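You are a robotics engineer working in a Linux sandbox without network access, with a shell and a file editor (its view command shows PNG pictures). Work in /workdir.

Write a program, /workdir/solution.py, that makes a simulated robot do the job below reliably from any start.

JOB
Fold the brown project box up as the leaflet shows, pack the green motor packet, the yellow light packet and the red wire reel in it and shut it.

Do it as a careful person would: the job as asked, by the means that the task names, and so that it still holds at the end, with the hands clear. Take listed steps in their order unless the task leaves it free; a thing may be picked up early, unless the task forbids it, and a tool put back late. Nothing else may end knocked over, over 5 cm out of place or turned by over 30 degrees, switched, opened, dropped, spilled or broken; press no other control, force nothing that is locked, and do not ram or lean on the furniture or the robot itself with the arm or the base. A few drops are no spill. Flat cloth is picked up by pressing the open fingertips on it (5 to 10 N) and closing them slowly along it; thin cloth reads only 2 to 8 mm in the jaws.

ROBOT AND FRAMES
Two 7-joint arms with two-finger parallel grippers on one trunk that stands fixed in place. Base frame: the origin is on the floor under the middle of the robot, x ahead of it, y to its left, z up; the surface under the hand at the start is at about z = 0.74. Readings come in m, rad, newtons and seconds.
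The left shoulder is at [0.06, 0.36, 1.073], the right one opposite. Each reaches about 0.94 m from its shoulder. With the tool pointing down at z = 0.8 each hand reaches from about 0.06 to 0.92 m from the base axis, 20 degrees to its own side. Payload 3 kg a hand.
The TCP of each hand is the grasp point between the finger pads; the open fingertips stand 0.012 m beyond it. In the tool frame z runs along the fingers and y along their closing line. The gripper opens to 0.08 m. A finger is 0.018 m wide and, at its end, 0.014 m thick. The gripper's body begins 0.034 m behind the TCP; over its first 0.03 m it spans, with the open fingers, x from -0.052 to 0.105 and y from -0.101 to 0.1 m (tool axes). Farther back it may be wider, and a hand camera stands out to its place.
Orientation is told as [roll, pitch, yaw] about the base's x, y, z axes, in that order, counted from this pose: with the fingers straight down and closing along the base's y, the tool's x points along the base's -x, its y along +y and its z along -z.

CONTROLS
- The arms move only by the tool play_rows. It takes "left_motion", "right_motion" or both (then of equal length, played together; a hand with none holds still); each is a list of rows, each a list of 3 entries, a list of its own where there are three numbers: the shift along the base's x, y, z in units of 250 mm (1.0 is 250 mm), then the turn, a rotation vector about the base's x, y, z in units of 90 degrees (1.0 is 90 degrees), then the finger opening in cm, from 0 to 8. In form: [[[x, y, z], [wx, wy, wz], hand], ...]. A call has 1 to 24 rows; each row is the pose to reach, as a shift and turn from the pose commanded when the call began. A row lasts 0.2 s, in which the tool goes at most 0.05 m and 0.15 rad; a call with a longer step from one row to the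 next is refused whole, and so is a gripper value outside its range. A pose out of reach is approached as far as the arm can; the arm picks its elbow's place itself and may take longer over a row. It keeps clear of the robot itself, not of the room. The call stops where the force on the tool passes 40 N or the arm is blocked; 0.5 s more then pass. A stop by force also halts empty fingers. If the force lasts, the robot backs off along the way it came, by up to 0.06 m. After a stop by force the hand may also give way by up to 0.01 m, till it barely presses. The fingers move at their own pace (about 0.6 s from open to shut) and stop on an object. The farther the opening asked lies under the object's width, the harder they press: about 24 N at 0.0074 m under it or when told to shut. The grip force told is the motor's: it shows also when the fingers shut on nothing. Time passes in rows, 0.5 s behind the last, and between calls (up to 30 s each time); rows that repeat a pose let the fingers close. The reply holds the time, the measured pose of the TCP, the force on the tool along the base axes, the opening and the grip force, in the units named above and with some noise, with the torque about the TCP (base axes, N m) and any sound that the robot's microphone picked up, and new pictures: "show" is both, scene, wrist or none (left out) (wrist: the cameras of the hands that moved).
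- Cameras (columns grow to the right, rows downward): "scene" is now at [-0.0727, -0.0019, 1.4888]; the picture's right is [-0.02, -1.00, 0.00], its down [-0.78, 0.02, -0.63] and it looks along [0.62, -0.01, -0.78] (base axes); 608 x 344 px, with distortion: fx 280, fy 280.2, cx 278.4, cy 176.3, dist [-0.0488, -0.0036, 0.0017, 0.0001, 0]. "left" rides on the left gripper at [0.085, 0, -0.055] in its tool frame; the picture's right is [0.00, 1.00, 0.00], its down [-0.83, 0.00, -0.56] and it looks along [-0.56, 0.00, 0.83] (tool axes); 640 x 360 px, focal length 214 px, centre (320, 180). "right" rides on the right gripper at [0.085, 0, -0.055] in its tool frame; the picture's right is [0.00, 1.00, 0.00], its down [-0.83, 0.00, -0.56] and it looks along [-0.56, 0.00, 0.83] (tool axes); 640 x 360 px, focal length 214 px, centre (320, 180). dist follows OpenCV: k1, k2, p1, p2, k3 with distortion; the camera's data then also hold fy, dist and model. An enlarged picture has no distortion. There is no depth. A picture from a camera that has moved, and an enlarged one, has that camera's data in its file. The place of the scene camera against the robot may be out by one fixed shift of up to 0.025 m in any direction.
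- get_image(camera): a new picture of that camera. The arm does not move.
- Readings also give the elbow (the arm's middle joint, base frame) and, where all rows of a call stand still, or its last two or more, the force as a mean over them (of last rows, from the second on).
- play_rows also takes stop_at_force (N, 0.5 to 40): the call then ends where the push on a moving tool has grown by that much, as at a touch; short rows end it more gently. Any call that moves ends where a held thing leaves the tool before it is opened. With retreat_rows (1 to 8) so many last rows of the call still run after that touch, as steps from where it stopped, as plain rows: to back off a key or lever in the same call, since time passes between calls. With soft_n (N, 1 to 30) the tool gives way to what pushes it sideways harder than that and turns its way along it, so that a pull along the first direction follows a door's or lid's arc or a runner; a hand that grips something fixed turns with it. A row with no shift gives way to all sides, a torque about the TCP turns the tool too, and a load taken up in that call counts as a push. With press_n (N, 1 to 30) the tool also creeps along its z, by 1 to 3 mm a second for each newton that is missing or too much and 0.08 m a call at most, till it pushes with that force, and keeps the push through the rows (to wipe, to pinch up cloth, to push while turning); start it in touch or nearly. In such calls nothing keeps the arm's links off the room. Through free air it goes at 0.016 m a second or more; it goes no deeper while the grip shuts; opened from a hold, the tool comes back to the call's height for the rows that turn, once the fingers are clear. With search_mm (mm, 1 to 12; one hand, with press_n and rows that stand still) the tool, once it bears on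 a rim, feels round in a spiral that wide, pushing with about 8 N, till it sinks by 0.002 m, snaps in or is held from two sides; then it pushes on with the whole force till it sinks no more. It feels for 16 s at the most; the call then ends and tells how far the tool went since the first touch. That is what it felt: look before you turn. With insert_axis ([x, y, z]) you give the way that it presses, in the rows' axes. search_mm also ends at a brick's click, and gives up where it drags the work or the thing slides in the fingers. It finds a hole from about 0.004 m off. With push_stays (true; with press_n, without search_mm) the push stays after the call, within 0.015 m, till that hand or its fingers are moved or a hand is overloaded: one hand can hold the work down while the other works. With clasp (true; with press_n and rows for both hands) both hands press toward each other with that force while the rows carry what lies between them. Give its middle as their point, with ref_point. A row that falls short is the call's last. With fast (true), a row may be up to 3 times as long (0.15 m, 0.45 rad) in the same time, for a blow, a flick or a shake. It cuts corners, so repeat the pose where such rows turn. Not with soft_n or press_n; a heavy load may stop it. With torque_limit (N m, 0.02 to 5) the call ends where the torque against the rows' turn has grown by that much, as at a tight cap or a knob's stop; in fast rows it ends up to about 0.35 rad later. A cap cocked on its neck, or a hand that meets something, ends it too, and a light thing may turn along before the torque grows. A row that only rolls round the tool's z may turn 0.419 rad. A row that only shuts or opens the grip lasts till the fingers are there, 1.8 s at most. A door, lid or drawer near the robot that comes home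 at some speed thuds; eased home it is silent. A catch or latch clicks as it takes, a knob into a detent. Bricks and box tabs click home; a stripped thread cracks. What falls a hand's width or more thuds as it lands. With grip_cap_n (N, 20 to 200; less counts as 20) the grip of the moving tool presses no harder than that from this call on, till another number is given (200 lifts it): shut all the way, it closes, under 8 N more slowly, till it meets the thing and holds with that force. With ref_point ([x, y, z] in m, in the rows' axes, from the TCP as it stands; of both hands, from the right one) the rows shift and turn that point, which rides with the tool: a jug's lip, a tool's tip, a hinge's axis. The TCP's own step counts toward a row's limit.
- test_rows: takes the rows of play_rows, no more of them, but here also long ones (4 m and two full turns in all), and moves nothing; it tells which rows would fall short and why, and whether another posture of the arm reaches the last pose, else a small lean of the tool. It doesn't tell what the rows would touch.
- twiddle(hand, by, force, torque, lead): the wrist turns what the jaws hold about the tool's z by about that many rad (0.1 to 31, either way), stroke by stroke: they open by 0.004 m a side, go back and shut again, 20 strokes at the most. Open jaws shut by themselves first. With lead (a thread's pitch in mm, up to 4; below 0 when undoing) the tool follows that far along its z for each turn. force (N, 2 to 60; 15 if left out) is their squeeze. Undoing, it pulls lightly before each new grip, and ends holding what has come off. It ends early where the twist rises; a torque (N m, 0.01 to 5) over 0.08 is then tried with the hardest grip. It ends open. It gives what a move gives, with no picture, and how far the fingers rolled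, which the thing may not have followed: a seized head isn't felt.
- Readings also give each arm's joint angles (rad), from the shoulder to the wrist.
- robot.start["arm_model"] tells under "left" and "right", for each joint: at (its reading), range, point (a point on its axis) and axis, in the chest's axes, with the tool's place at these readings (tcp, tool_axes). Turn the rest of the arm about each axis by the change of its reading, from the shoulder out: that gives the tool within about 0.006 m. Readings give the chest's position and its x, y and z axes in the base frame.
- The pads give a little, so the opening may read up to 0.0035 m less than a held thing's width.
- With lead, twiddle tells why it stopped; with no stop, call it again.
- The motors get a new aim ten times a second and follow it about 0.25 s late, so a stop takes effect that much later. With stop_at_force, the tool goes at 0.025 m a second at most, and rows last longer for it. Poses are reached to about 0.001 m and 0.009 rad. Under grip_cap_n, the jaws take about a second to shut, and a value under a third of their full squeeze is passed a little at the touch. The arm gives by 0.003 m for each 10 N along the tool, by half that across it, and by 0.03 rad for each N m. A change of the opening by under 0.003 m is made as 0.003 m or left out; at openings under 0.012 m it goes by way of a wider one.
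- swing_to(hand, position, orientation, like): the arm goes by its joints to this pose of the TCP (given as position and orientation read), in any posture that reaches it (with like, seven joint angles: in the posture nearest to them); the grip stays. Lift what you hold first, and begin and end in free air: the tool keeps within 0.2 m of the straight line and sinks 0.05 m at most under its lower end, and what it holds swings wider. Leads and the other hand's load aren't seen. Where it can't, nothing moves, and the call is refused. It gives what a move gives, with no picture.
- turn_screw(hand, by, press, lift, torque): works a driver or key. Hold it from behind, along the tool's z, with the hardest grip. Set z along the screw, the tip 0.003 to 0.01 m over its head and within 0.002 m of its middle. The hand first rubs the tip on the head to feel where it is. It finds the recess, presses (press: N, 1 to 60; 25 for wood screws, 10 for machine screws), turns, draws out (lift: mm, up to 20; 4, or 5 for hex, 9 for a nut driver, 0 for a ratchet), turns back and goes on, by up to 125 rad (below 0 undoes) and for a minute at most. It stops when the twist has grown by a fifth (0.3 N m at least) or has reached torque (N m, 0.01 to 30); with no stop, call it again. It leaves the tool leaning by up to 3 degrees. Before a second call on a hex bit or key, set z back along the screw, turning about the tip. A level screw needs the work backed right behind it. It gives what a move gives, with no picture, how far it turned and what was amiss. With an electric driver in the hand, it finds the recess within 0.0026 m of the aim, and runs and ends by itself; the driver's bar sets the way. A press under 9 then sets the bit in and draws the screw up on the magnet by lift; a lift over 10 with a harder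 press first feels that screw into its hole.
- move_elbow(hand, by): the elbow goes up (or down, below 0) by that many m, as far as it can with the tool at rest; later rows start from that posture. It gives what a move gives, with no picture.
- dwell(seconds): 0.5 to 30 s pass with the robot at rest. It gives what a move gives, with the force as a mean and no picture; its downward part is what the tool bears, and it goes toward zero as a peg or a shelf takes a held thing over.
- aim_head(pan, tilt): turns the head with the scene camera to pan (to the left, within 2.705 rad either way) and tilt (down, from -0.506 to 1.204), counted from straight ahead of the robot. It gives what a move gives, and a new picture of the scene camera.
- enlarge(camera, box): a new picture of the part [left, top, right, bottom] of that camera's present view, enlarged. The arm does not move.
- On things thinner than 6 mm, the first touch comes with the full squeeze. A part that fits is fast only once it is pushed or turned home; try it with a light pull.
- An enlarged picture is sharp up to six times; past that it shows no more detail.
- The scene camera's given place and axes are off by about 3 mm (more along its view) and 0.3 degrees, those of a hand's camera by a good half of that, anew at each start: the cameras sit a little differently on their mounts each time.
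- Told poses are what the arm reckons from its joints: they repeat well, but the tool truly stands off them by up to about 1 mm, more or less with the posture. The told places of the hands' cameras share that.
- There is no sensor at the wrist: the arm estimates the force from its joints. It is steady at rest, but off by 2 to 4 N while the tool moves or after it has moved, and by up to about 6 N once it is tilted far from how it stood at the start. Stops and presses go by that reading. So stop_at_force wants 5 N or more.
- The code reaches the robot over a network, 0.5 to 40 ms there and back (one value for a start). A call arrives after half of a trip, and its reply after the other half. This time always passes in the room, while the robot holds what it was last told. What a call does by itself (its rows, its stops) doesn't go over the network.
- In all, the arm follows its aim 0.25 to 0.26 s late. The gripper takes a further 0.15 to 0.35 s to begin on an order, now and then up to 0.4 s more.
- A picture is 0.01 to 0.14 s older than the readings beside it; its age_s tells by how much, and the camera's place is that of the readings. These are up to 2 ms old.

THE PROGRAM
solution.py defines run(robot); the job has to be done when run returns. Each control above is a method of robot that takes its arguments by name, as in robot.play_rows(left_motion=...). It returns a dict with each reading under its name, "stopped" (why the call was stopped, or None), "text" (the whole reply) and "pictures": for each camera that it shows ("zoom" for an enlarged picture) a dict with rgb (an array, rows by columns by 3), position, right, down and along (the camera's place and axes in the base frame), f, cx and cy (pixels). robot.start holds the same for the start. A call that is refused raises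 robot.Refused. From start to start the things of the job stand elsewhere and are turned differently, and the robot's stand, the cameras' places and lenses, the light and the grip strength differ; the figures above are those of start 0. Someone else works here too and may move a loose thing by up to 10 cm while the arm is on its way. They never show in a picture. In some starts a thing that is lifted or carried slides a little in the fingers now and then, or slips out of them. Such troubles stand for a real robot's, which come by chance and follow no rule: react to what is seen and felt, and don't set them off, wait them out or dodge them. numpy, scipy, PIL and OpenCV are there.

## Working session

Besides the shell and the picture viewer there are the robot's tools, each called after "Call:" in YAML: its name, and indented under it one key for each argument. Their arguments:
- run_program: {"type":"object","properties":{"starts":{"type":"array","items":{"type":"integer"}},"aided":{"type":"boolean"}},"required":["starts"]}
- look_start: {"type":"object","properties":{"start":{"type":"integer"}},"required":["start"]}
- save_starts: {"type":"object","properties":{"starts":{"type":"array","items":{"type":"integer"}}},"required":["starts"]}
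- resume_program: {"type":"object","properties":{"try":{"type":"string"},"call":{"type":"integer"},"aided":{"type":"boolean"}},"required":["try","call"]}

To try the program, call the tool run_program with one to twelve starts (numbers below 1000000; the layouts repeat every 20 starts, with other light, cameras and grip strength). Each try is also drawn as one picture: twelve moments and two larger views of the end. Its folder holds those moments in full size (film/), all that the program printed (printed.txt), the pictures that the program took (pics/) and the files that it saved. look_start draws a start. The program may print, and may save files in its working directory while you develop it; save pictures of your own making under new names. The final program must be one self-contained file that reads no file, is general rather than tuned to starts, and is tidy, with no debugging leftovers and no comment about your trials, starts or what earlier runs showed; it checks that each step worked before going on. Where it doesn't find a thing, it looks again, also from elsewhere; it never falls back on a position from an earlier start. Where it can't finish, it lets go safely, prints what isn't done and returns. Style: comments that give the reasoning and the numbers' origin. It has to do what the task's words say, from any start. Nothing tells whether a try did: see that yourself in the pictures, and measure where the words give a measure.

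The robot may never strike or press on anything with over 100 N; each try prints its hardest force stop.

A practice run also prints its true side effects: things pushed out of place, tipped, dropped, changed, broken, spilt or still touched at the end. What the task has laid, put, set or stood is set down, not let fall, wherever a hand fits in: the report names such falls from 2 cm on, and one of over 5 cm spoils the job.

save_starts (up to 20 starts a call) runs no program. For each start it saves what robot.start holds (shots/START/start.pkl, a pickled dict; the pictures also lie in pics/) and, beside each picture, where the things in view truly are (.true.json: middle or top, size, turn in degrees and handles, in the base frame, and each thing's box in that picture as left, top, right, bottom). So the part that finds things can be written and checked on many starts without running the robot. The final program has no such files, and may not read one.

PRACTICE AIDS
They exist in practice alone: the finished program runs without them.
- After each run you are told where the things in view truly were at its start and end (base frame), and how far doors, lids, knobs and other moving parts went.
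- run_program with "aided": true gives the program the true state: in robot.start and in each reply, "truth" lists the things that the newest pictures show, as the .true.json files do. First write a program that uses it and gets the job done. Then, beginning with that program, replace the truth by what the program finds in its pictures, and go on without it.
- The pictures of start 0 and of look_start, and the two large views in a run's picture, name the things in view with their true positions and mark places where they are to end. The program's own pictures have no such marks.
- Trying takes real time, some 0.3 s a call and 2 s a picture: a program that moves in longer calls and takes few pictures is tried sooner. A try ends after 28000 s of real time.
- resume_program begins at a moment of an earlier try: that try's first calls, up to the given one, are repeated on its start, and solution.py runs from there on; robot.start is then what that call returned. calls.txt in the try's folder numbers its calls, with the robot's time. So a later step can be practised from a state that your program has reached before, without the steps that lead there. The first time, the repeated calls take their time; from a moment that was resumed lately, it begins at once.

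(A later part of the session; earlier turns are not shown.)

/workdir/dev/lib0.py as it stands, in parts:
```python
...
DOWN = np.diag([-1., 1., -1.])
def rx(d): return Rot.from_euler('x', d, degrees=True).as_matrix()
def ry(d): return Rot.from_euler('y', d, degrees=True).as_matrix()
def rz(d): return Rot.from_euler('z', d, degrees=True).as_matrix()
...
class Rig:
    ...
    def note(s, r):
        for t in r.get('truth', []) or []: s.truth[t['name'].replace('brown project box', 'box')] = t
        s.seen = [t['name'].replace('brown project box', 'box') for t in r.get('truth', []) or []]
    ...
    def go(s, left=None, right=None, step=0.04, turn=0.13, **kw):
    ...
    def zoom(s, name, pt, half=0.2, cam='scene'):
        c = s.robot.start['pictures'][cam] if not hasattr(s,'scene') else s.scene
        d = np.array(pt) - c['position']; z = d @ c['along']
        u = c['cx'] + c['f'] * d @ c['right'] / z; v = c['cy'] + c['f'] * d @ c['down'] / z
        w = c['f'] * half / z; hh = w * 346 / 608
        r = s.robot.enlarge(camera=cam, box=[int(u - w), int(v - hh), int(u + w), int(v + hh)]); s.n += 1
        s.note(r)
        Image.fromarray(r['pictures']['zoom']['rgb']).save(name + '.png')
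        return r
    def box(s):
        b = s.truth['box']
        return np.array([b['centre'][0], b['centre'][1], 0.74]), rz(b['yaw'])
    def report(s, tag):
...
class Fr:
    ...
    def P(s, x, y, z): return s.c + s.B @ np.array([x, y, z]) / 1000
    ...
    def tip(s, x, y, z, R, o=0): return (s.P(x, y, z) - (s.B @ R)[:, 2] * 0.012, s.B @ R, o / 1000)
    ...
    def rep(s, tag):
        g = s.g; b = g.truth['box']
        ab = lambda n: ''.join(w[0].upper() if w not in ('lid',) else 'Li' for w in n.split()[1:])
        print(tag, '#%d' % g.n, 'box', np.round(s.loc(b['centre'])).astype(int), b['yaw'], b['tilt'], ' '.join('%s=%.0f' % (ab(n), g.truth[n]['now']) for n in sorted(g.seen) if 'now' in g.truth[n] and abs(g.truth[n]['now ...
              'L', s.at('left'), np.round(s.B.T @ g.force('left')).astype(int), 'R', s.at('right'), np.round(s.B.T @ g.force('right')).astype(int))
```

Call:
run_program:
  starts: [0]
  aided: true

```text
start 0: the program ran to its end; ended at 60 s after 30 calls; force stops 0; side effects: hk box is still touched; picture: runs/006_start0/film.png
truly, at the start (base frame, m): brown project box middle [0.541, 0.001, 0.741], turned -74.0 degrees; green motor packet middle [0.624, 0.235, 0.75], turned -130.0 degrees; brown project box inside top [0.542, 0.002, 0.743], turned -74.0 degrees; yellow light packet middle [0.434, 0.17, 0.749], turned 28.0 degrees; red wire reel middle [0.583, -0.242, 0.75], turned 102.0 degrees; brown project box right back ear middle [0.646, -0.083, 0.741], turned to 0.0 degrees (shut 90.0, open 0.0); brown project box right side middle [0.571, -0.105, 0.741], turned to 0.0 degrees (shut 90.0, open 0.0); deck spacer middle [0.586, 0.52, 0.766], turned 90.0 degrees; brass thumb nut middle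 [0.526, 0.52, 0.754], turned 90.0 degrees; brown project box right lid wing middle [0.716, -0.052, 0.741], turned to 0.0 degrees (shut 90.0, open 0.0); brown project box left back ear middle [0.585, 0.129, 0.741], turned to 0.0 degrees (shut 90.0, open 0.0); brown project box right front ear middle [0.494, -0.127, 0.741], turned to -0.0 degrees (shut 90.0, open 0.0); rover battery middle [0.466, 0.527, 0.755], turned -90.0 degrees; brown project box left lid wing middle [0.661, 0.14, 0.741], turned to 0.0 degrees (shut 90.0, open 0.0); brown project box left side middle [0.51, 0.108, 0.741], turned to 0.0 degrees (shut 90.0, open 0.0); deck spacer middle [0.586, 0.57, 0.766], turned 90.0 degrees
truly, at the end (base frame, m): brown project box middle [0.541, 0.001, 0.741], turned -74.0 degrees; green motor packet middle [0.624, 0.235, 0.75], turned -130.0 degrees; brown project box inside top [0.543, 0.002, 0.743], turned -74.0 degrees; yellow light packet middle [0.434, 0.17, 0.749], turned 28.0 degrees; red wire reel middle [0.583, -0.242, 0.75], turned 102.0 degrees; brown project box right side middle [0.571, -0.105, 0.742], turned to 0.9 degrees (shut 90.0, open 0.0); brown project box left side middle [0.51, 0.108, 0.742], turned to 0.1 degrees (shut 90.0, open 0.0); brown project box back wall middle [0.616, 0.023, 0.741], turned to 0.1 degrees (shut 90.0, open 0.0); brown project box front wall middle [0.466, -0.02, 0.741], turned to 0.0 degrees (shut 90.0, open 0.0); brown project box right back ear middle [0.646, -0.083, 0.742], turned to 0.0 degrees (shut 90.0, open 0.0); brown project box right front ear middle [0.494, -0.127, 0.742], turned to -0.0 degrees (shut 90.0, open 0.0); brown project box left back ear middle [0.585, 0.129, 0.742], turned to 0.1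 degrees (shut 90.0, open 0.0); brown project box left front ear middle [0.433, 0.085, 0.742], turned to 0.0 degrees (shut 90.0, open 0.0); brown project box wall top middle [0.442, -0.027, 0.742], turned to -0.0 degrees (shut 90.0, open 0.0); brown project box inner wall middle [0.418, -0.034, 0.742], turned to -0.0 degrees (shut 90.0, open 0.0); brown project box lid middle [0.686, 0.043, 0.742], turned to -0.0 degrees (shut 90.0, open 0.0)
truly, parts that move: brown project box right back ear turns from 90 (shut) to 0 (open) degrees: 0 at the start, 0 to 0 on the way, 0 at the end; brown project box right side turns from 90 (shut) to 0 (open) degrees: 0 at the start, 0 to 3.1 on the way, 0.9 at the end; brown project box right lid wing turns from 90 (shut) to 0 (open) degrees: 0 at the start, 0 to 0 on the way, -0 at the end; brown project box left back ear turns from 90 (shut) to 0 (open) degrees: 0 at the start, 0 to 0.1 on the way, 0.1 at the end; brown project box right front ear turns from 90 (shut) to 0 (open) degrees: -0 at the start, -0 to -0 on the way, -0 at the end; brown project box left lid wing turns from 90 (shut) to 0 (open) degrees: 0 at the start, 0 to 0 on the way, 0 at the end; brown project box left side turns from 90 (shut) to 0 (open) degrees: 0 at the start, 0 to 0.1 on the way, 0.1 at the end; brown project box back wall turns from 90 (shut) to 0 (open) degrees: -0 at the start, -0 to 0.1 on the way, 0.1 at the end
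, tilt: [-0.021, 0.895]
held #5 box [0 0 1] -74.0 0  L [-39.7  -0.    7.9] [-2 -1 16] R [150.1  -0.8   1.2] [1 1 2]
x142 #6 box [0 0 1] -74.0 0  L [-39.7  -0.    7.9] [-2 -1 15] R [142.4  -0.9   1.5] [1 0 0]
x140 #7 box [0 0 1] -74.0 0  L [-39.7   0.1   7.9] [-2 -1 16] R [140.4  -0.5   0.6] [-1  1  0]
x139 #8 box [0 0 1] -74.0 0  L [-39.7   0.1   7.9] [-2 -1 16] R [140.1  -0.5   0.8] [1 1 0]
x138 #9 box [0 0 1] -74.0 0  L [-39.8   0.1   7.9] [-2 -1 15] R [140.1  -0.4   0.8] [4 0 0]
a5 #10 box [0 0 1] -74.0 0 RS=3 L [-39.8   0.1   7.9] [-2 -1 15] R [139.7  -0.6   4. ] [4 0 0]
a10 #11 box [0 0 1] -74.0 0 RS=1 L [-39.8   0.1   7.9] [-2 -1 16] R [137.5  -0.4   7.1] [-2 -2 -1]
a20 #13 box [0 0 1] -74.0 0 RS=1 L [-39.8   0.1   7.9] [-2 -1 15] R [135.7  -0.2  12.9] [-1  1  1]
a30 #14 box [0 0 1] -74.0 0 RS=1 L [-39.8   0.1   7.9] [-2 -1 15] R [132.9  -0.4  18.2] [-2 -2  1]
a45 #15 box [0 0 1] -74.0 0 RS=1 L [-39.8   0.1   7.9] [-2 -1 15] R [126.7  -1.3  24.5] [-1  0  1]
a60 #17 box [0 0 1] -74.0 0 RS=1 L [-39.8   0.1   7.9] [-2 -1 16] R [117.9  -0.3  29.6] [ 0 -1  1]
x150 #18 box [0 0 1] -74.0 0 RS=1 L [-39.8   0.1   7.9] [-3 -1 16] R [150.   -0.7  25.3] [-1 -1  1]
x110 #19 box [0 0 1] -74.0 0 RS=1 L [-39.8   0.1   7.9] [-1 -1 15] R [110.2  -1.   25.4] [-1  0  0]
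x150 #20 box [0 0 1] -74.0 0 RS=1 L [-39.8   0.2   7.9] [-2 -1 15] R [150.   -0.7  25.6] [-2  0  0]
x100 #21 box [0 0 1] -74.0 0 RS=1 L [-39.8   0.2   7.9] [-2 -1 15] R [99.7 -0.5 25.3] [ 0 -2  1]
x150 #22 box [0 0 1] -74.0 0 RS=1 L [-39.8   0.2   7.9] [-2 -1 15] R [150.9  -0.8  25.5] [-2  1  0]
x90 #23 box [0 0 1] -74.0 0 RS=1 L [-39.8   0.2   7.9] [-2 -1 15] R [89.6 -0.7 25.4] [-1  0  0]
x150 #24 box [0 0 1] -74.0 0 RS=1 L [-39.8   0.2   7.9] [-2 -1 15] R [150.6  -1.   25.6] [-1 -1 -1]
x80 #25 box [0 0 1] -74.0 0 RS=1 L [-39.8   0.2   7.9] [-2 -1 15] R [80.5 -0.4 25.1] [-1  0  2]
x150 #26 box [0 0 1] -74.0 0 RS=1 L [-39.6   0.2   7.9] [-2 -1 15] R [150.4  -0.9  25.1] [-2  1  2]
x70 #27 box [0 0 1] -74.0 0 RS=1 L [-39.6   0.3   7.9] [-2 -1 15] R [70.2 -1.  25.9] [-2 -1 -1]
x150 #28 box [0 0 1] -74.0 0 RS=1 L [-39.6   0.3   7.9] [-2 -1 16] R [150.1  -1.2  25.2] [-1 -1  3]
  later #28 box [0 0 1] -74.0 0 RS=1 L [-39.6   0.3   7.9] [-2 -1 16] R [150.1  -1.2  25.2] [-1 -1  3]
```

```bash
cd /workdir/dev; cat > e2.py <<'EOF'
def run(robot):
    g = Rig(robot); f = Fr(g); tip = f.tip
    RL = ry(-40) @ DOWN
    RR = rz(180) @ DOWN
    g.go(left=[tip(-50, 0, 100, RL), tip(-50, 0, 15, RL)], right=[tip(150, 0, 100, RR), tip(150, 0, 10, RR)])
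    g.go(left=tip(-50, 0, 10, RL)); r = g.go(left=[tip(-50, 0, 10, RL)]*6, press_n=20, push_stays=True, insert_axis=[0,0,-1])
    g.zoom('a0', f.P(50, 0, 30), 0.2); f.rep('held')
    def ang(): return g.truth['box right side']['now']
    for tilt, x0, z0 in ((0, 136, 0), (0, 134, 0), (-4, 136, 0.6), (-8, 136, 1.2)):
        print('variant', tilt, x0, z0)
        R = ry(tilt) @ RR
        g.go(right=[tip(150, 0, 10, R), tip(146, 0, z0, R)])
        g.go(right=tip(x0, 0, z0, R), step=0.003); f.rep('in')
        for dz in (2, 4, 7, 11, 16):
            g.go(right=tip(x0 - (43 - np.sqrt(43**2 - dz**2)), 0, z0 + dz, R), step=0.002); f.rep(f'dz{dz}')
            if dz > 3 and ang() < dz * 0.5: break
        else: break
    g.zoom(f'a1', f.P(50, 0, 30), 0.2)
    if ang() < 10: return
    g.go(right=[tip(125, 0, 22, RR), tip(118, 0, 25, RR)], step=0.004); f.rep('up')
    for x in (150, 110, 150, 100, 150, 90, 150, 80, 150, 70, 150):
        g.go(right=tip(x, 0, 22 if x > 100 else 25, RR), step=0.01)
        f.rep(f'x{x}')
    r = robot.dwell(seconds=25); g.note(r); f.rep('  later')
    g.zoom(f'b', f.P(50, 0, 30), 0.2)
EOF
cat lib0.py e2.py > ../solution.py
```

```text
(no output)
```

Call:
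run_program:
  starts: [0]
  aided: true

```text
start 0: the program ran to its end; ended at 25 s after 21 calls; force stops 0; side effects: hk box is still touched; picture: runs/007_start0/film.png
truly, at the start (base frame, m): brown project box middle [0.541, 0.001, 0.741], turned -74.0 degrees; green motor packet middle [0.624, 0.235, 0.75], turned -130.0 degrees; brown project box inside top [0.542, 0.002, 0.743], turned -74.0 degrees; yellow light packet middle [0.434, 0.17, 0.749], turned 28.0 degrees; red wire reel middle [0.583, -0.242, 0.75], turned 102.0 degrees; brown project box right back ear middle [0.646, -0.083, 0.741], turned to 0.0 degrees (shut 90.0, open 0.0); brown project box right side middle [0.571, -0.105, 0.741], turned to 0.0 degrees (shut 90.0, open 0.0); deck spacer middle [0.586, 0.52, 0.766], turned 90.0 degrees; brass thumb nut middle [0.526, 0.52, 0.754], turned 90.0 degrees; brown project box right lid wing middle [0.716, -0.052, 0.741], turned to 0.0 degrees (shut 90.0, open 0.0); brown project box left back ear middle [0.585, 0.129, 0.741], turned to 0.0 degrees (shut 90.0, open 0.0); brown project box right front ear middle [0.494, -0.127, 0.741], turned to -0.0 degrees (shut 90.0, open 0.0); rover battery middle [0.466, 0.527, 0.755], turned -90.0 degrees; brown project box left lid wing middle [0.661, 0.14, 0.741], turned to 0.0 degrees (shut 90.0, open 0.0); brown project box left side middle [0.51, 0.108, 0.741], turned to 0.0 degrees (shut 90.0, open 0.0); deck spacer middle [0.586, 0.57, 0.766], turned 90.0 degrees
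truly, at the end (base frame, m): brown project box middle [0.539, 0.005, 0.741], turned -74.0 degrees; green motor packet middle [0.624, 0.235, 0.75], turned -130.0 degrees; brown project box inside top [0.541, 0.006, 0.743], turned -74.0 degrees; yellow light packet middle [0.434, 0.17, 0.749], turned 28.0 degrees; red wire reel middle [0.583, -0.242, 0.75], turned 102.0 degrees; brown project box right side middle [0.57, -0.101, 0.742], turned to 1.4 degrees (shut 90.0, open 0.0); brown project box left side middle [0.509, 0.112, 0.742], turned to 0.0 degrees (shut 90.0, open 0.0); brown project box right back ear middle [0.644, -0.079, 0.742], turned to 0.0 degrees (shut 90.0, open 0.0); brown project box right front ear middle [0.493, -0.123, 0.742], turned to 0.0 degrees (shut 90.0, open 0.0); brown project box back wall middle [0.615, 0.027, 0.741], turned to 0.0 degrees (shut 90.0, open 0.0); brown project box front wall middle [0.464, -0.016, 0.741], turned to 0.0 degrees (shut 90.0, open 0.0); brown project box left back ear middle [0.584, 0.133, 0.742], turned to 0.0 degrees (shut 90.0, open 0.0); brown project box left front ear middle [0.432, 0.09, 0.742], turned to -0.0 degrees (shut 90.0, open 0.0); brown project box wall top middle [0.44, -0.023, 0.742], turned to -0.0 degrees (shut 90.0, open 0.0); brown project box inner wall middle [0.417, -0.03, 0.742], turned to -0.0 degrees (shut 90.0, open 0.0); brown project box lid middle [0.685, 0.047, 0.742], turned to 0.0 degrees (shut 90.0, open 0.0)
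truly, parts that move: brown project box right back ear turns from 90 (shut) to 0 (open) degrees: 0 at the start, 0 to 0 on the way, 0 at the end; brown project box right side turns from 90 (shut) to 0 (open) degrees: 0 at the start, 0 to 1.7 on the way, 1.4 at the end; brown project box right lid wing turns from 90 (shut) to 0 (open) degrees: 0 at the start, 0 to 0 on the way, -0 at the end; brown project box left back ear turns from 90 (shut) to 0 (open) degrees: 0 at the start, 0 to 0 on the way, 0 at the end; brown project box right front ear turns from 90 (shut) to 0 (open) degrees: -0 at the start, -0 to -0 on the way, 0 at the end; brown project box left lid wing turns from 90 (shut) to 0 (open) degrees: 0 at the start, 0 to 0 on the way, 0 at the end; brown project box left side turns from 90 (shut) to 0 (open) degrees: 0 at the start, 0 to 0.1 on the way, 0 at the end; brown project box back wall turns from 90 (shut) to 0 (open) degrees: -0 at the start, -0 to -0 on the way, 0 at the end
held #4 box [0 0 1] -74.0 0  L [-49.3   0.8   8.5] [ 2  0 17] R [150.4  -0.7  10.4] [-1 -2  1]
variant 0 136 0
in #6 box [-2  0  1] -74.0 0  L [-49.3   0.8   8.4] [ 1  0 20] R [138.2  -0.9   0.6] [4 0 3]
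dz2 #7 box [-3  0  1] -74.0 0 RS=2 L [-49.3   0.8   8.4] [ 1  0 20] R [137.7  -0.6   1.5] [3 0 2]
dz4 #8 box [-3  0  1] -74.0 0 RS=2 L [-49.3   0.9   8.4] [ 1 -1 20] R [137.5  -0.3   4.2] [3 1 1]
variant 0 134 0
in #10 box [-4  0  1] -74.0 0 RS=1 L [-49.4   0.9   8.4] [ 1 -1 20] R [135.9  -0.3   0.5] [ 2 -1  1]
dz2 #11 box [-4  0  2] -74.0 0 RS=2 L [-49.4   0.9   8.4] [ 1 -1 21] R [135.8  -0.2   1.7] [4 0 0]
dz4 #12 box [-4 -1  1] -74.0 0 RS=2 L [-49.4   0.9   8.4] [ 1  0 20] R [135.7  -0.1   4. ] [ 3 -1  1]
variant -4 136 0.6
in #14 box [-4 -1  1] -74.0 0 RS=1 L [-49.4   0.9   8.4] [ 1  0 20] R [136.4  -0.2   1.5] [-1 -1  1]
dz2 #15 box [-4 -1  1] -74.0 0 RS=1 L [-49.4   0.9   8.4] [ 1  0 20] R [136.7  -0.9   2.8] [0 1 2]
dz4 #16 box [-4 -1  1] -74.0 0 RS=1 L [-49.4   0.9   8.4] [ 1 -1 21] R [137.1  -0.3   4.7] [-1  0  0]
variant -8 136 1.2
in #18 box [-4 -1  1] -74.0 0 RS=1 L [-49.4   0.9   8.4] [ 1 -1 20] R [137.2   0.1   1.7] [-1  0  4]
dz2 #19 box [-4 -1  1] -74.0 0 RS=1 L [-49.4   0.9   8.4] [ 1  0 20] R [136.6  -0.5   3. ] [-4  0  2]
dz4 #20 box [-4 -1  1] -74.0 0 RS=1 L [-49.4   0.9   8.4] [ 1  0 20] R [137.1  -0.3   5.5] [-3 -1  0]
```

```bash
cd /workdir/dev; cat > e2.py <<'EOF'
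def run(robot):
    g = Rig(robot); f = Fr(g); tip = f.tip
    RL = ry(-40) @ DOWN
    RR = rz(90) @ DOWN
    def pad(x, y, z, R, o=80):
        # lower inner edge of the finger that is on the +X side
        s = np.sign(R[0, 1]); d = -s * R[:, 1] * o / 2
        return tip(x + d[0], y + d[1], z + d[2], R, o)
    RL = rz(0) @ ry(-45) @ DOWN
    g.go(left=[tip(-75, 0, 100, RL), tip(-75, 0, 15, RL)], right=[pad(150, 0, 100, RR), pad(150, 0, 10, RR)])
    g.go(left=tip(-75, 0, 10, RL)); r = g.go(left=[tip(-75, 0, 10, RL)]*8, press_n=25, push_stays=True, insert_axis=[0,0,-1])
    g.zoom('a0', f.P(50, 0, 30), 0.2); f.rep('held')
    def ang(): return g.truth['box right side']['now']
    for tilt, lean, x0, z0 in ((3, 0, 129, 0.7), (3, 20, 129, 3.5), (3, 0, 127, 0.7)):
        print('variant', tilt, lean, x0, z0)
        R = ry(tilt) @ rx(lean) @ RR
        g.go(right=[pad(150, 0, 15, R), pad(140, 0, z0, R)])
        g.go(right=pad(x0, 0, z0, R), step=0.003); f.rep('in')
        for dz in (4, 10, 16):
            g.go(right=pad(x0 - (43 - np.sqrt(43**2 - dz**2)), 0, z0 + dz, R), step=0.005); f.rep(f'dz{dz}')
            if dz > 3 and ang() < dz * 0.5: break
        else: break
    g.zoom(f'a1', f.P(50, 0, 30), 0.2)
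    if ang() < 10: return
    g.go(right=[pad(118, 0, 22, RR), pad(110, 0, 25, RR)], step=0.004); f.rep('up')
    for x in (140, 100, 140, 91, 140, 80, 140, 70, 140):
        g.go(right=pad(x, 0, 22, RR), step=0.01)
        f.rep(f'x{x}')
    r = robot.dwell(seconds=25); g.note(r); f.rep('  later')
    g.zoom(f'b', f.P(50, 0, 30), 0.2)
EOF
cat lib0.py e2.py > ../solution.py
```

```text
(no output)
```

Call:
run_program:
  starts: [0]
  aided: true

```text
start 0: the program ran to its end; ended at 17 s after 14 calls; force stops 1, the hardest at 40 N; side effects: none; picture: runs/008_start0/film.png
truly, at the start (base frame, m): brown project box middle [0.541, 0.001, 0.741], turned -74.0 degrees; green motor packet middle [0.624, 0.235, 0.75], turned -130.0 degrees; brown project box inside top [0.542, 0.002, 0.743], turned -74.0 degrees; yellow light packet middle [0.434, 0.17, 0.749], turned 28.0 degrees; red wire reel middle [0.583, -0.242, 0.75], turned 102.0 degrees; brown project box right back ear middle [0.646, -0.083, 0.741], turned to 0.0 degrees (shut 90.0, open 0.0); brown project box right side middle [0.571, -0.105, 0.741], turned to 0.0 degrees (shut 90.0, open 0.0); deck spacer middle [0.586, 0.52, 0.766], turned 90.0 degrees; brass thumb nut middle [0.526, 0.52, 0.754], turned 90.0 degrees; brown project box right lid wing middle [0.716, -0.052, 0.741], turned to 0.0 degrees (shut 90.0, open 0.0); brown project box left back ear middle [0.585, 0.129, 0.741], turned to 0.0 degrees (shut 90.0, open 0.0); brown project box right front ear middle [0.494, -0.127, 0.741], turned to -0.0 degrees (shut 90.0, open 0.0); rover battery middle [0.466, 0.527, 0.755], turned -90.0 degrees; brown project box left lid wing middle [0.661, 0.14, 0.741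], turned to 0.0 degrees (shut 90.0, open 0.0); brown project box left side middle [0.51, 0.108, 0.741], turned to 0.0 degrees (shut 90.0, open 0.0); deck spacer middle [0.586, 0.57, 0.766], turned 90.0 degrees
truly, at the end (base frame, m): brown project box middle [0.54, 0.006, 0.742], turned -74.0 degrees; green motor packet middle [0.624, 0.235, 0.75], turned -130.0 degrees; brown project box inside top [0.542, 0.006, 0.743], turned -74.0 degrees; yellow light packet middle [0.434, 0.17, 0.749], turned 28.0 degrees; red wire reel middle [0.583, -0.242, 0.75], turned 102.0 degrees; brown project box right side middle [0.57, -0.101, 0.742], turned to -0.0 degrees (shut 90.0, open 0.0); brown project box left side middle [0.51, 0.112, 0.742], turned to 0.0 degrees (shut 90.0, open 0.0); brown project box right back ear middle [0.645, -0.079, 0.742], turned to 0.0 degrees (shut 90.0, open 0.0); brown project box right front ear middle [0.493, -0.122, 0.742], turned to 0.0 degrees (shut 90.0, open 0.0); brown project box left back ear middle [0.585, 0.133, 0.742], turned to -0.0 degrees (shut 90.0, open 0.0); brown project box left front ear middle [0.433, 0.09, 0.741], turned to 0.0 degrees (shut 90.0, open 0.0); brown project box back wall middle [0.615, 0.027, 0.742], turned to -0.0 degrees (shut 90.0, open 0.0); brown project box front wall middle [0.465, -0.016, 0.742], turned to 0.0 degrees (shut 90.0, open 0.0); brown project box wall top middle [0.441, -0.022, 0.742], turned to 0.0 degrees (shut 90.0, open 0.0); brown project box inner wall middle [0.417, -0.029, 0.742], turned to 0.0 degrees (shut 90.0, open 0.0); brown project box right lid wing middle [0.715, -0.049, 0.742], turned to 0.0 degrees (shut 90.0, open 0.0)
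truly, parts that move: brown project box right back ear turns from 90 (shut) to 0 (open) degrees: 0 at the start, 0 to 0 on the way, 0 at the end; brown project box right side turns from 90 (shut) to 0 (open) degrees: 0 at the start, 0 to 0 on the way, -0 at the end; brown project box right lid wing turns from 90 (shut) to 0 (open) degrees: 0 at the start, 0 to 0 on the way, 0 at the end; brown project box left back ear turns from 90 (shut) to 0 (open) degrees: 0 at the start, 0 to 0 on the way, -0 at the end; brown project box right front ear turns from 90 (shut) to 0 (open) degrees: -0 at the start, -0 to -0 on the way, 0 at the end; brown project box left lid wing turns from 90 (shut) to 0 (open) degrees: 0 at the start, 0 to 0 on the way, 0 at the end; brown project box left side turns from 90 (shut) to 0 (open) degrees: 0 at the start, 0 to 0 on the way, 0 at the end; brown project box left front ear turns from 90 (shut) to 0 (open) degrees: -0 at the start, -0 to -0 on the way, 0 at the end
STOP stopped in row 15 (left hand): the force on the tool passed its limit 
held #4 box [0 0 1] -74.0 0  L [-73.5   1.   17.8] [ 5 -4 25] R [110.   -0.4  18.5] [-3  1  2]
variant 3 0 129 0.7
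in #6 box [-3  0  2] -74.0 0  L [-73.5   1.1  17.8] [ 5 -4 24] R [89.  -0.3  3.6] [ 0 -1  2]
dz4 #7 box [-3  0  2] -74.0 0  L [-73.6   1.1  17.8] [ 5 -4 24] R [89.2 -1.   7.5] [-1  0  2]
variant 3 20 129 3.5
in #9 box [-3  0  2] -74.0 0  L [-73.6   1.2  17.8] [ 5 -4 25] R [88.9 -0.6  6.4] [ 0 -1  3]
dz4 #10 box [-3  0  2] -74.0 0  L [-73.6   1.2  17.8] [ 5 -4 25] R [89.  -0.9  9.7] [0 0 1]
variant 3 0 127 0.7
in #12 box [-5  0  2] -74.0 0  L [-73.6   1.2  17.8] [ 5 -3 25] R [87.1 -0.3  4. ] [0 0 1]
dz4 #13 box [-5  0  2] -74.0 0  L [-73.6   1.2  17.8] [ 4 -3 24] R [87.1 -0.6  7. ] [-2 -3  2]
```

```bash
cd /workdir/dev; sed -i 's/RL = rz(0) @ ry(-45) @ DOWN/RL = ry(-32) @ DOWN/' e2.py; cat lib0.py e2.py > ../solution.py
```

```text
(no output)
```

Call:
run_program:
  starts: [0]
  aided: true

```text
start 0: the program ran to its end; ended at 17 s after 15 calls; force stops 0; side effects: hk box is still touched; hk box right side is still touched; picture: runs/009_start0/film.png
truly, at the start (base frame, m): brown project box middle [0.541, 0.001, 0.741], turned -74.0 degrees; green motor packet middle [0.624, 0.235, 0.75], turned -130.0 degrees; brown project box inside top [0.542, 0.002, 0.743], turned -74.0 degrees; yellow light packet middle [0.434, 0.17, 0.749], turned 28.0 degrees; red wire reel middle [0.583, -0.242, 0.75], turned 102.0 degrees; brown project box right back ear middle [0.646, -0.083, 0.741], turned to 0.0 degrees (shut 90.0, open 0.0); brown project box right side middle [0.571, -0.105, 0.741], turned to 0.0 degrees (shut 90.0, open 0.0); deck spacer middle [0.586, 0.52, 0.766], turned 90.0 degrees; brass thumb nut middle [0.526, 0.52, 0.754], turned 90.0 degrees; brown project box right lid wing middle [0.716, -0.052, 0.741],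 turned to 0.0 degrees (shut 90.0, open 0.0); brown project box left back ear middle [0.585, 0.129, 0.741], turned to 0.0 degrees (shut 90.0, open 0.0); brown project box right front ear middle [0.494, -0.127, 0.741], turned to -0.0 degrees (shut 90.0, open 0.0); rover battery middle [0.466, 0.527, 0.755], turned -90.0 degrees; brown project box left lid wing middle [0.661, 0.14, 0.741], turned to 0.0 degrees (shut 90.0, open 0.0); brown project box left side middle [0.51, 0.108, 0.741], turned to 0.0 degrees (shut 90.0, open 0.0); deck spacer middle [0.586, 0.57, 0.766], turned 90.0 degrees
truly, at the end (base frame, m): brown project box middle [0.541, 0.002, 0.745], turned -74.0 degrees; green motor packet middle [0.624, 0.235, 0.75], turned -130.0 degrees; brown project box inside top [0.543, 0.002, 0.747], turned -74.0 degrees; yellow light packet middle [0.434, 0.17, 0.749], turned 28.0 degrees; red wire reel middle [0.583, -0.242, 0.75], turned 102.0 degrees; brown project box right side middle [0.571, -0.104, 0.753], turned to 8.0 degrees (shut 90.0, open 0.0); brown project box left side middle [0.51, 0.108, 0.741], turned to 2.6 degrees (shut 90.0, open 0.0); brown project box right front ear middle [0.494, -0.126, 0.753], turned to -0.0 degrees (shut 90.0, open 0.0); brown project box left back ear middle [0.585, 0.129, 0.741], turned to 0.1 degrees (shut 90.0, open 0.0); brown project box right back ear middle [0.646, -0.082, 0.753], turned to 0.1 degrees (shut 90.0, open 0.0); brown project box left front ear middle [0.433, 0.086, 0.742], turned to 0.1 degrees (shut 90.0, open 0.0); brown project box back wall middle [0.616, 0.023, 0.746], turned to 0.9 degrees (shut 90.0, open 0.0); brown project box front wall middle [0.466, -0.02, 0.745], turned to 0.3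 degrees (shut 90.0, open 0.0); brown project box wall top middle [0.442, -0.027, 0.746], turned to -0.0 degrees (shut 90.0, open 0.0); brown project box inner wall middle [0.418, -0.033, 0.746], turned to -0.0 degrees (shut 90.0, open 0.0); brown project box left lid wing middle [0.661, 0.14, 0.742], turned to 0.3 degrees (shut 90.0, open 0.0)
truly, parts that move: brown project box right back ear turns from 90 (shut) to 0 (open) degrees: 0 at the start, 0 to 0.1 on the way, 0.1 at the end; brown project box right side turns from 90 (shut) to 0 (open) degrees: 0 at the start, 0 to 8 on the way, 8 at the end; brown project box right lid wing turns from 90 (shut) to 0 (open) degrees: 0 at the start, 0 to 0 on the way, -0 at the end; brown project box left back ear turns from 90 (shut) to 0 (open) degrees: 0 at the start, 0 to 0.1 on the way, 0.1 at the end; brown project box right front ear turns from 90 (shut) to 0 (open) degrees: -0 at the start, -0 to -0 on the way, -0 at the end; brown project box left lid wing turns from 90 (shut) to 0 (open) degrees: 0 at the start, 0 to 0.3 on the way, 0.3 at the end; brown project box left side turns from 90 (shut) to 0 (open) degrees: 0 at the start, 0 to 2.6 on the way, 2.6 at the end; brown project box left front ear turns from 90 (shut) to 0 (open) degrees: -0 at the start, -0 to 0.1 on the way, 0.1 at the end
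held #4 box [0 0 1] -74.0 0  L [-74.   -0.    7.5] [-2 -6 24] R [110.2  -0.5  10.2] [-1 -1  1]
variant 3 0 129 0.7
in #6 box [0 0 1] -74.0 0  L [-74.    0.1   7.5] [-2 -5 24] R [91.1 -0.7  3.4] [4 0 2]
dz4 #7 box [0 0 2] -74.0 0 RS=4 L [-74.1   0.1   7.5] [-2 -5 24] R [91.  -0.6  6.5] [4 0 0]
dz10 #8 box [0 0 3] -74.0 1 LS=1 RS=6 L [-74.1   0.1   7.6] [-2 -5 24] R [90.4 -0.8 11.7] [ 5  0 -1]
dz16 #9 box [0 0 1] -74.0 0 LS=1 L [-74.1   0.2   7.5] [-2 -6 26] R [86.  -0.8 19.1] [ 0 -1  1]
variant 3 20 129 3.5
in #11 box [0 0 1] -74.0 0 LS=1 L [-74.1   0.2   7.5] [-2 -6 26] R [91.3 -0.7  6. ] [2 0 1]
dz4 #12 box [-1  0  2] -74.0 0 LS=1 RS=4 L [-74.1   0.3   7.5] [-2 -6 26] R [91.1 -0.8  9.1] [ 1  0 -1]
dz10 #13 box [-1  0  3] -74.0 1 LS=1 RS=6 L [-74.2   0.3   7.6] [-2 -6 27] R [90.6 -0.5 15.2] [ 6  1 -1]
dz16 #14 box [-1  0  5] -74.0 3 BW=1 LS=3 RS=8 L [-74.3   0.4   7.7] [-3 -5 24] R [89.9 -0.6 21.3] [ 8 -1  0]
```

```bash
cd /workdir/dev; cat > e2.py <<'EOF'
def run(robot):
    g = Rig(robot); f = Fr(g); tip = f.tip
    RR = rz(90) @ DOWN
    def pad(x, y, z, R, o=80):
        s = np.sign(R[0, 1]); d = -s * R[:, 1] * o / 2
        return tip(x + d[0], y + d[1], z + d[2], R, o)
    RL = ry(-32) @ DOWN
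    g.go(left=[tip(-75, 0, 100, RL), tip(-75, 0, 15, RL)], right=[pad(150, 0, 100, RR), pad(150, 0, 10, RR)])
    g.go(left=tip(-75, 0, 10, RL)); r = g.go(left=[tip(-75, 0, 10, RL)]*8, press_n=25, push_stays=True, insert_axis=[0,0,-1])
    g.zoom('a0', f.P(50, 0, 30), 0.2); f.rep('held')
    def ang(): return g.truth['box right side']['now']
    R = ry(4) @ rx(20) @ RR; z0 = 3.6
    g.go(right=[pad(150, 0, 15, R), pad(140, 0, z0, R)])
    g.go(right=pad(128, 0, z0, R), step=0.003); f.rep('in')
    for dz, dx in ((4, 1), (8, 3), (12, 5), (16, 7), (20, 10), (24, 14), (27, 19)):
        g.go(right=pad(128 - dx, 0, z0 + dz, R), step=0.005); f.rep(f'dz{dz}')
    g.zoom(f'a1', f.P(50, 0, 30), 0.2)
    if ang() < 10: return
    for x in (140, 100, 140, 91, 140, 85, 140):
        g.go(right=pad(x, 0, 25, R), step=0.01)
        f.rep(f'x{x}')
    R = rz(180) @ DOWN
    g.go(right=[pad(140, 0, 70, RR), tip(140, 0, 70, R), tip(140, 0, 22, R)])
    for x in (90, 140, 80, 140, 72, 140, 65, 140):
        g.go(right=tip(x, 0, 22, R), step=0.01)
        f.rep(f'x{x}')
    r = robot.dwell(seconds=25); g.note(r); f.rep('  later')
    g.zoom(f'b', f.P(50, 0, 30), 0.2)
EOF
cat lib0.py e2.py > ../solution.py
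```

```text
(no output)
```

Call:
run_program:
  starts: [0]
  aided: true

```text
start 0: the program ran to its end; ended at 70 s after 32 calls; force stops 0; side effects: hk box is still touched; picture: runs/010_start0/film.png
truly, at the start (base frame, m): brown project box middle [0.541, 0.001, 0.741], turned -74.0 degrees; green motor packet middle [0.624, 0.235, 0.75], turned -130.0 degrees; brown project box inside top [0.542, 0.002, 0.743], turned -74.0 degrees; yellow light packet middle [0.434, 0.17, 0.749], turned 28.0 degrees; red wire reel middle [0.583, -0.242, 0.75], turned 102.0 degrees; brown project box right back ear middle [0.646, -0.083, 0.741], turned to 0.0 degrees (shut 90.0, open 0.0); brown project box right side middle [0.571, -0.105, 0.741], turned to 0.0 degrees (shut 90.0, open 0.0); deck spacer middle [0.586, 0.52, 0.766], turned 90.0 degrees; brass thumb nut middle [0.526, 0.52, 0.754], turned 90.0 degrees; brown project box right lid wing middle [0.716, -0.052, 0.741], turned to 0.0 degrees (shut 90.0, open 0.0); brown project box left back ear middle [0.585, 0.129, 0.741], turned to 0.0 degrees (shut 90.0, open 0.0); brown project box right front ear middle [0.494, -0.127, 0.741], turned to -0.0 degrees (shut 90.0, open 0.0); rover battery middle [0.466, 0.527, 0.755], turned -90.0 degrees; brown project box left lid wing middle [0.661, 0.14, 0.741], turned to 0.0 degrees (shut 90.0, open 0.0); brown project box left side middle [0.51, 0.108, 0.741], turned to 0.0 degrees (shut 90.0, open 0.0); deck spacer middle [0.586, 0.57, 0.766], turned 90.0 degrees
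truly, at the end (base frame, m): brown project box middle [0.541, 0.002, 0.741], turned -74.0 degrees; green motor packet middle [0.624, 0.235, 0.75], turned -130.0 degrees; brown project box inside top [0.543, 0.003, 0.743], turned -74.0 degrees; yellow light packet middle [0.434, 0.17, 0.749], turned 28.0 degrees; red wire reel middle [0.583, -0.242, 0.75], turned 102.0 degrees; brown project box left side middle [0.511, 0.109, 0.742], turned to 0.8 degrees (shut 90.0, open 0.0); brown project box right side middle [0.571, -0.103, 0.749], turned to 19.7 degrees (shut 90.0, open 0.0); brown project box left back ear middle [0.586, 0.129, 0.742], turned to 0.1 degrees (shut 90.0, open 0.0); brown project box left front ear middle [0.434, 0.086, 0.742], turned to 0.0 degrees (shut 90.0, open 0.0); brown project box right back ear middle [0.646, -0.082, 0.749], turned to 0.0 degrees (shut 90.0, open 0.0); brown project box right front ear middle [0.494, -0.125, 0.749], turned to -0.0 degrees (shut 90.0, open 0.0); brown project box back wall middle [0.617, 0.023, 0.742], turned to 0.3 degrees (shut 90.0, open 0.0); brown project box front wall middle [0.466, -0.019, 0.742], turned to 0.1 degrees (shut 90.0, open 0.0); brown project box wall top middle [0.442, -0.026, 0.742], turned to -0.0 degrees (shut 90.0, open 0.0); brown project box inner wall middle [0.419, -0.033, 0.742], turned to -0.0 degrees (shut 90.0, open 0.0); brown project box left lid wing middle [0.662, 0.14, 0.742], turned to 0.0 degrees (shut 90.0, open 0.0)
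truly, parts that move: brown project box right back ear turns from 90 (shut) to 0 (open) degrees: 0 at the start, 0 to 0.1 on the way, 0 at the end; brown project box right side turns from 90 (shut) to 0 (open) degrees: 0 at the start, 0 to 47.2 on the way, 19.7 at the end; brown project box right lid wing turns from 90 (shut) to 0 (open) degrees: 0 at the start, 0 to 0 on the way, 0 at the end; brown project box left back ear turns from 90 (shut) to 0 (open) degrees: 0 at the start, 0 to 0.1 on the way, 0.1 at the end; brown project box right front ear turns from 90 (shut) to 0 (open) degrees: -0 at the start, -0 to -0 on the way, -0 at the end; brown project box left lid wing turns from 90 (shut) to 0 (open) degrees: 0 at the start, 0 to 0 on the way, 0 at the end; brown project box left side turns from 90 (shut) to 0 (open) degrees: 0 at the start, 0 to 0.8 on the way, 0.8 at the end; brown project box left front ear turns from 90 (shut) to 0 (open) degrees: -0 at the start, -0 to -0 on the way, 0 at the end
#6 box [0 0 1] -74.0 0  L [-74.4   0.4   7.4] [-3 -5 24] R [91.4 -0.4  7. ] [5 2 2]
dz4 #7 box [0 0 1] -74.0 0 RS=4 L [-74.4   0.4   7.4] [-3 -5 24] R [90.8 -0.2 10.1] [7 0 1]
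dz8 #8 box [0 0 2] -74.0 0 RS=8 L [-74.6   0.4   7.4] [-3 -5 24] R [90.4 -0.7 13.8] [10 -1  1]
dz12 #9 box [-1 -1  2] -74.0 0 RS=14 L [-75.1   0.3   7.2] [-4 -4 24] R [88.9 -0.8 17.4] [12  0  0]
dz16 #10 box [-1 -1  1] -74.0 0 LS=1 RS=22 L [-75.3   0.5   7.2] [-4 -4 24] R [87.1 -0.8 22.8] [12 -3  3]
dz20 #11 box [-2  1  1] -74.0 0 LS=1 RS=29 L [-75.6   0.6   7.2] [-5 -4 24] R [84.4 -0.3 27.4] [12  0  4]
dz24 #12 box [-2  1  1] -74.0 0 LS=1 RS=37 L [-75.6   0.6   7.2] [-5 -4 24] R [81.2 -0.5 32.3] [12 -1  8]
dz27 #13 box [-2  1  1] -74.0 0 LS=1 RS=47 L [-75.8   0.7   7.4] [-5 -4 24] R [76.1 -0.3 37.5] [13 -3 10]
x140 #15 box [-2  1  1] -74.0 0 LS=1 RS=20 L [-75.8   0.8   7.4] [-6 -5 25] R [100.2  -1.   28.1] [0 0 3]
x100 #16 box [-2  1  1] -74.0 0 LS=1 RS=20 L [-75.7   0.9   7.4] [-4 -4 24] R [60.2 -1.2 28.1] [-2  0  1]
x140 #17 box [-2  1  1] -74.0 0 LS=1 RS=20 L [-75.7   0.9   7.4] [-4 -4 24] R [100.1  -1.2  27.8] [-2  1  1]
x91 #18 box [-2  1  1] -74.0 0 LS=1 RS=20 L [-75.6   1.    7.4] [-4 -4 24] R [51.6 -1.  28. ] [0 1 2]
x140 #19 box [-2  1  1] -74.0 0 LS=1 RS=20 L [-75.6   1.    7.4] [-4 -3 24] R [100.   -0.8  28.3] [-1 -1  2]
x85 #20 box [-2  1  1] -74.0 0 LS=1 RS=20 L [-75.5   1.    7.4] [-3 -3 26] R [45.4 -0.3 28. ] [-2 -1  2]
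x140 #21 box [-1  0  1] -74.0 0 LS=1 RS=20 L [-75.4   1.1   7.4] [-3 -3 26] R [99.9 -0.9 28.7] [-1 -1  1]
x90 #23 box [-1  0  1] -74.0 0 LS=1 RS=20 L [-75.3   1.1   7.4] [-2 -2 25] R [90.5 -1.2 22.3] [0 1 0]
x140 #24 box [-1  0  1] -74.0 0 LS=1 RS=20 L [-75.3   1.1   7.4] [-3 -3 26] R [139.9  -0.9  23. ] [-1  0  0]
x80 #25 box [-1  0  1] -74.0 0 LS=1 RS=20 L [-75.3   1.1   7.4] [-3 -3 26] R [79.9 -1.2 22.2] [ 0 -2  2]
x140 #26 box [-1  0  1] -74.0 0 LS=1 RS=20 L [-75.2   1.1   7.4] [-3 -2 26] R [140.   -0.6  23.1] [-1 -1  1]
x72 #27 box [-1  0  1] -74.0 0 LS=1 RS=20 L [-75.2   1.2   7.5] [-2 -3 26] R [72.1 -0.7 22.7] [ 0  0 -1]
x140 #28 box [-1  0  1] -74.0 0 LS=1 RS=20 L [-75.2   1.2   7.5] [-3 -2 26] R [140.3  -1.1  22.5] [ 0 -2  0]
x65 #29 box [-1  0  1] -74.0 0 LS=1 RS=20 L [-75.2   1.2   7.5] [-2 -2 25] R [65.1 -0.4 22. ] [1 0 0]
x140 #30 box [-1  0  1] -74.0 0 LS=1 RS=20 L [-75.2   1.2   7.5] [-3 -2 26] R [139.5  -0.9  22.5] [ 0 -1  0]
  later #30 box [-1  0  1] -74.0 0 LS=1 RS=20 L [-75.2   1.2   7.5] [-3 -2 26] R [139.5  -0.9  22.5] [ 0 -1  0]
```

```bash
cd /workdir/dev; sed -n 12,18p ../runs/010*/calls.txt; python3 - <<'EOF'
s=open('lib0.py').read()
s=s.replace("c = s.robot.start['pictures'][cam] if not hasattr(s,'scene') else s.scene","""if not hasattr(s,'scene'):
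            pics = s.robot.start.get('pictures') or {}
            if 'scene' not in pics:
                r = s.robot.get_image(camera='scene'); pics = r['pictures']; s.note(r); s.n += 1
            s.scene = pics['scene']
        c = s.scene""")
s=s.replace("    def box(s):\n","    def box(s):\n        if 'box' not in s.truth: s.note(s.robot.get_image(camera='scene')); s.n += 1\n")
open('lib0.py','w').write(s)
EOF
cat > e2.py <<'EOF'
def run(robot):
    g = Rig(robot); f = Fr(g); tip = f.tip
    R = rz(180) @ DOWN
    p, R0, o = g.cmd['right']
    g.go(right=[(p + [0, 0, 0.05], R0, o), tip(150, 0, 70, R), tip(150, 0, 8, R)])
    g.zoom(f'a', f.P(50, 0, 30), 0.2)
    def contact(a, r):
        t = np.radians(a); return 89 + r * np.cos(t) + 1.5 * np.sin(t) + 9, 1.5 + r * np.sin(t) - 1.5 * np.cos(t)
    z = 8
    for a in (45, 60, 75, 90, 105, 120, 135):
        x, z1 = contact(a, 25)
        if a >= 90: x, z1 = contact(a, 43); z1 -= 8
        g.go(right=[tip(125, 0, z, R), tip(x, 0, z1, R)], step=0.01); f.rep(f'a{a}')
        g.go(right=tip(140, 0, z1, R), step=0.01); f.rep('   back')
    r = robot.dwell(seconds=25); g.note(r); f.rep('  later')
    g.zoom(f'b', f.P(50, 0, 30), 0.2)
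EOF
cat lib0.py e2.py > ../solution.py
```

```text
12 13.7 s play_rows
13 14.6 s play_rows
14 14.6 s enlarge
15 16.1 s play_rows
16 17.5 s play_rows
17 18.9 s play_rows
18 20.4 s play_rows
```

Call:
resume_program:
  try: "010_start0"
  call: 15
  aided: true

```text
start 0: the program ran to its end; ended at 70 s after 19 calls; force stops 0; side effects: hk box is still touched; picture: runs/011_start0/film.png
truly, at the start (base frame, m): brown project box middle [0.541, 0.001, 0.741], turned -74.0 degrees; green motor packet middle [0.624, 0.235, 0.75], turned -130.0 degrees; brown project box inside top [0.542, 0.002, 0.743], turned -74.0 degrees; yellow light packet middle [0.434, 0.17, 0.749], turned 28.0 degrees; red wire reel middle [0.583, -0.242, 0.75], turned 102.0 degrees; brown project box right back ear middle [0.646, -0.083, 0.741], turned to 0.0 degrees (shut 90.0, open 0.0); brown project box right side middle [0.571, -0.105, 0.741], turned to 0.0 degrees (shut 90.0, open 0.0); deck spacer middle [0.586, 0.52, 0.766], turned 90.0 degrees; brass thumb nut middle [0.526, 0.52, 0.754], turned 90.0 degrees; brown project box right lid wing middle [0.716, -0.052, 0.741], turned to 0.0 degrees (shut 90.0, open 0.0); brown project box left back ear middle [0.585, 0.129, 0.741], turned to 0.0 degrees (shut 90.0, open 0.0); brown project box right front ear middle [0.494, -0.127, 0.741], turned to -0.0 degrees (shut 90.0, open 0.0); rover battery middle [0.466, 0.527, 0.755], turned -90.0 degrees; brown project box left lid wing middle [0.661, 0.14, 0.741], turned to 0.0 degrees (shut 90.0, open 0.0); brown project box left side middle [0.51, 0.108, 0.741], turned to 0.0 degrees (shut 90.0, open 0.0); deck spacer middle [0.586, 0.57, 0.766], turned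 90.0 degrees
truly, at the end (base frame, m): brown project box middle [0.541, 0.003, 0.741], turned -74.0 degrees; green motor packet middle [0.624, 0.235, 0.75], turned -130.0 degrees; brown project box inside top [0.543, 0.004, 0.743], turned -74.0 degrees; yellow light packet middle [0.434, 0.17, 0.749], turned 28.0 degrees; red wire reel middle [0.583, -0.242, 0.75], turned 102.0 degrees; brown project box left side middle [0.511, 0.11, 0.742], turned to 1.5 degrees (shut 90.0, open 0.0); brown project box right side middle [0.567, -0.09, 0.762], turned to 68.8 degrees (shut 90.0, open 0.0); brown project box left back ear middle [0.586, 0.131, 0.742], turned to 0.1 degrees (shut 90.0, open 0.0); brown project box left front ear middle [0.434, 0.088, 0.742], turned to 0.1 degrees (shut 90.0, open 0.0); brown project box right back ear middle [0.642, -0.069, 0.761], turned to -0.9 degrees (shut 90.0, open 0.0); brown project box right front ear middle [0.49, -0.112, 0.761], turned to -0.9 degrees (shut 90.0, open 0.0); brown project box back wall middle [0.617, 0.025, 0.742], turned to 0.3 degrees (shut 90.0, open 0.0); brown project box front wall middle [0.466, -0.018, 0.742], turned to 0.2 degrees (shut 90.0, open 0.0); brown project box wall top middle [0.442, -0.024, 0.742], turned to -0.0 degrees (shut 90.0, open 0.0); brown project box inner wall middle [0.418, -0.031, 0.742], turned to -0.0 degrees (shut 90.0, open 0.0); brown project box left lid wing middle [0.662, 0.141, 0.742], turned to 0.4 degrees (shut 90.0, open 0.0)
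truly, parts that move: brown project box right back ear turns from 90 (shut) to 0 (open) degrees: 0 at the start, -4.1 to 0.1 on the way, -0.9 at the end; brown project box right side turns from 90 (shut) to 0 (open) degrees: 0 at the start, 0 to 137 on the way, 68.8 at the end; brown project box right lid wing turns from 90 (shut) to 0 (open) degrees: 0 at the start, 0 to 0 on the way, 0 at the end; brown project box left back ear turns from 90 (shut) to 0 (open) degrees: 0 at the start, 0 to 0.1 on the way, 0.1 at the end; brown project box right front ear turns from 90 (shut) to 0 (open) degrees: -0 at the start, -4.1 to -0 on the way, -0.9 at the end; brown project box left lid wing turns from 90 (shut) to 0 (open) degrees: 0 at the start, 0 to 0.4 on the way, 0.4 at the end; brown project box left side turns from 90 (shut) to 0 (open) degrees: 0 at the start, 0 to 3.1 on the way, 1.5 at the end; brown project box left front ear turns from 90 (shut) to 0 (open) degrees: -0 at the start, -0 to 0.1 on the way, 0.1 at the end
a45 #4 box [-1  0  1] -74.0 0 LS=1 RS=52 L [-74.8   0.7   7.2] [-6 -3 24] R [123.8   1.7  23. ] [13 -4 13]
   back #5 box [-1  0  1] -74.0 0 LS=1 RS=23 L [-74.7   0.7   7.2] [-6 -3 25] R [139.8  -0.7  18.3] [-2 -1  1]
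a60 #6 box [-2  1  1] -74.0 0 LS=1 RS=63 L [-76.    1.1   7.4] [-8 -3 25] R [116.1   1.7  27.2] [ 8 -1 11]
   back #7 box [-2  1  1] -74.0 0 LS=1 RS=28 L [-75.8   1.1   7.4] [-8 -4 27] R [140.2   0.   22.7] [-2 -1  2]
a75 #8 box [-2  1  1] -74.0 0 LS=1 RS=75 L [-75.7   1.1   7.4] [-7 -3 26] R [107.9   0.9  25.3] [2 1 1]
   back #9 box [-2  1  1] -74.0 0 LS=1 RS=35 L [-75.6   1.1   7.4] [-7 -3 25] R [139.9  -0.2  25.8] [-2  0  0]
a90 #10 box [-2  0  6] -74.0 3 BW=1 LS=3 RS=83 L [-75.6   1.2   7.7] [-7 -3 26] R [100.5  -0.1  36.3] [2 1 0]
   back #11 box [-2  1  1] -74.0 0 LS=2 RS=39 L [-75.4   0.9   7.3] [-7 -3 25] R [140.   -0.   36.4] [-1  0  0]
a105 #12 box [-2  1  1] -74.0 0 LS=2 RS=103 L [-75.3   0.9   7.3] [-6 -2 24] R [90.  -0.2 34.6] [3 0 0]
   back #13 box [-1  0  1] -74.0 0 LS=2 RS=50 L [-75.2   1.    7.3] [-6 -2 25] R [140.1  -0.8  35.5] [-3 -2  1]
a120 #14 box [-1  0  1] -74.0 0 LS=2 RS=123 L [-75.1   0.9   7.3] [-5 -2 24] R [78.6  0.2 31.8] [ 3 -2  3]
   back #15 box [-1  0  1] -74.0 0 LS=2 RS=61 L [-75.    1.    7.3] [-6 -2 24] R [139.7   0.2  31.7] [0 0 0]
a135 #16 box [-1  0  1] -74.0 0 LS=2 RBE=-4 RFE=-4 RS=137 L [-74.9   1.    7.3] [-6 -2 24] R [72.7  0.3 25.8] [ 7 -1  4]
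   back #17 box [-1  0  1] -74.0 0 LS=2 RBE=-1 RFE=-1 RS=69 L [-74.8   1.1   7.3] [-6 -2 25] R [140.7   0.1  25. ] [-2 -1  1]
  later #17 box [0 0 1] -74.0 0 LS=2 RBE=-1 RFE=-1 RS=69 L [-74.8   1.1   7.3] [-6 -2 25] R [140.7   0.1  25. ] [-2 -1  1]
```

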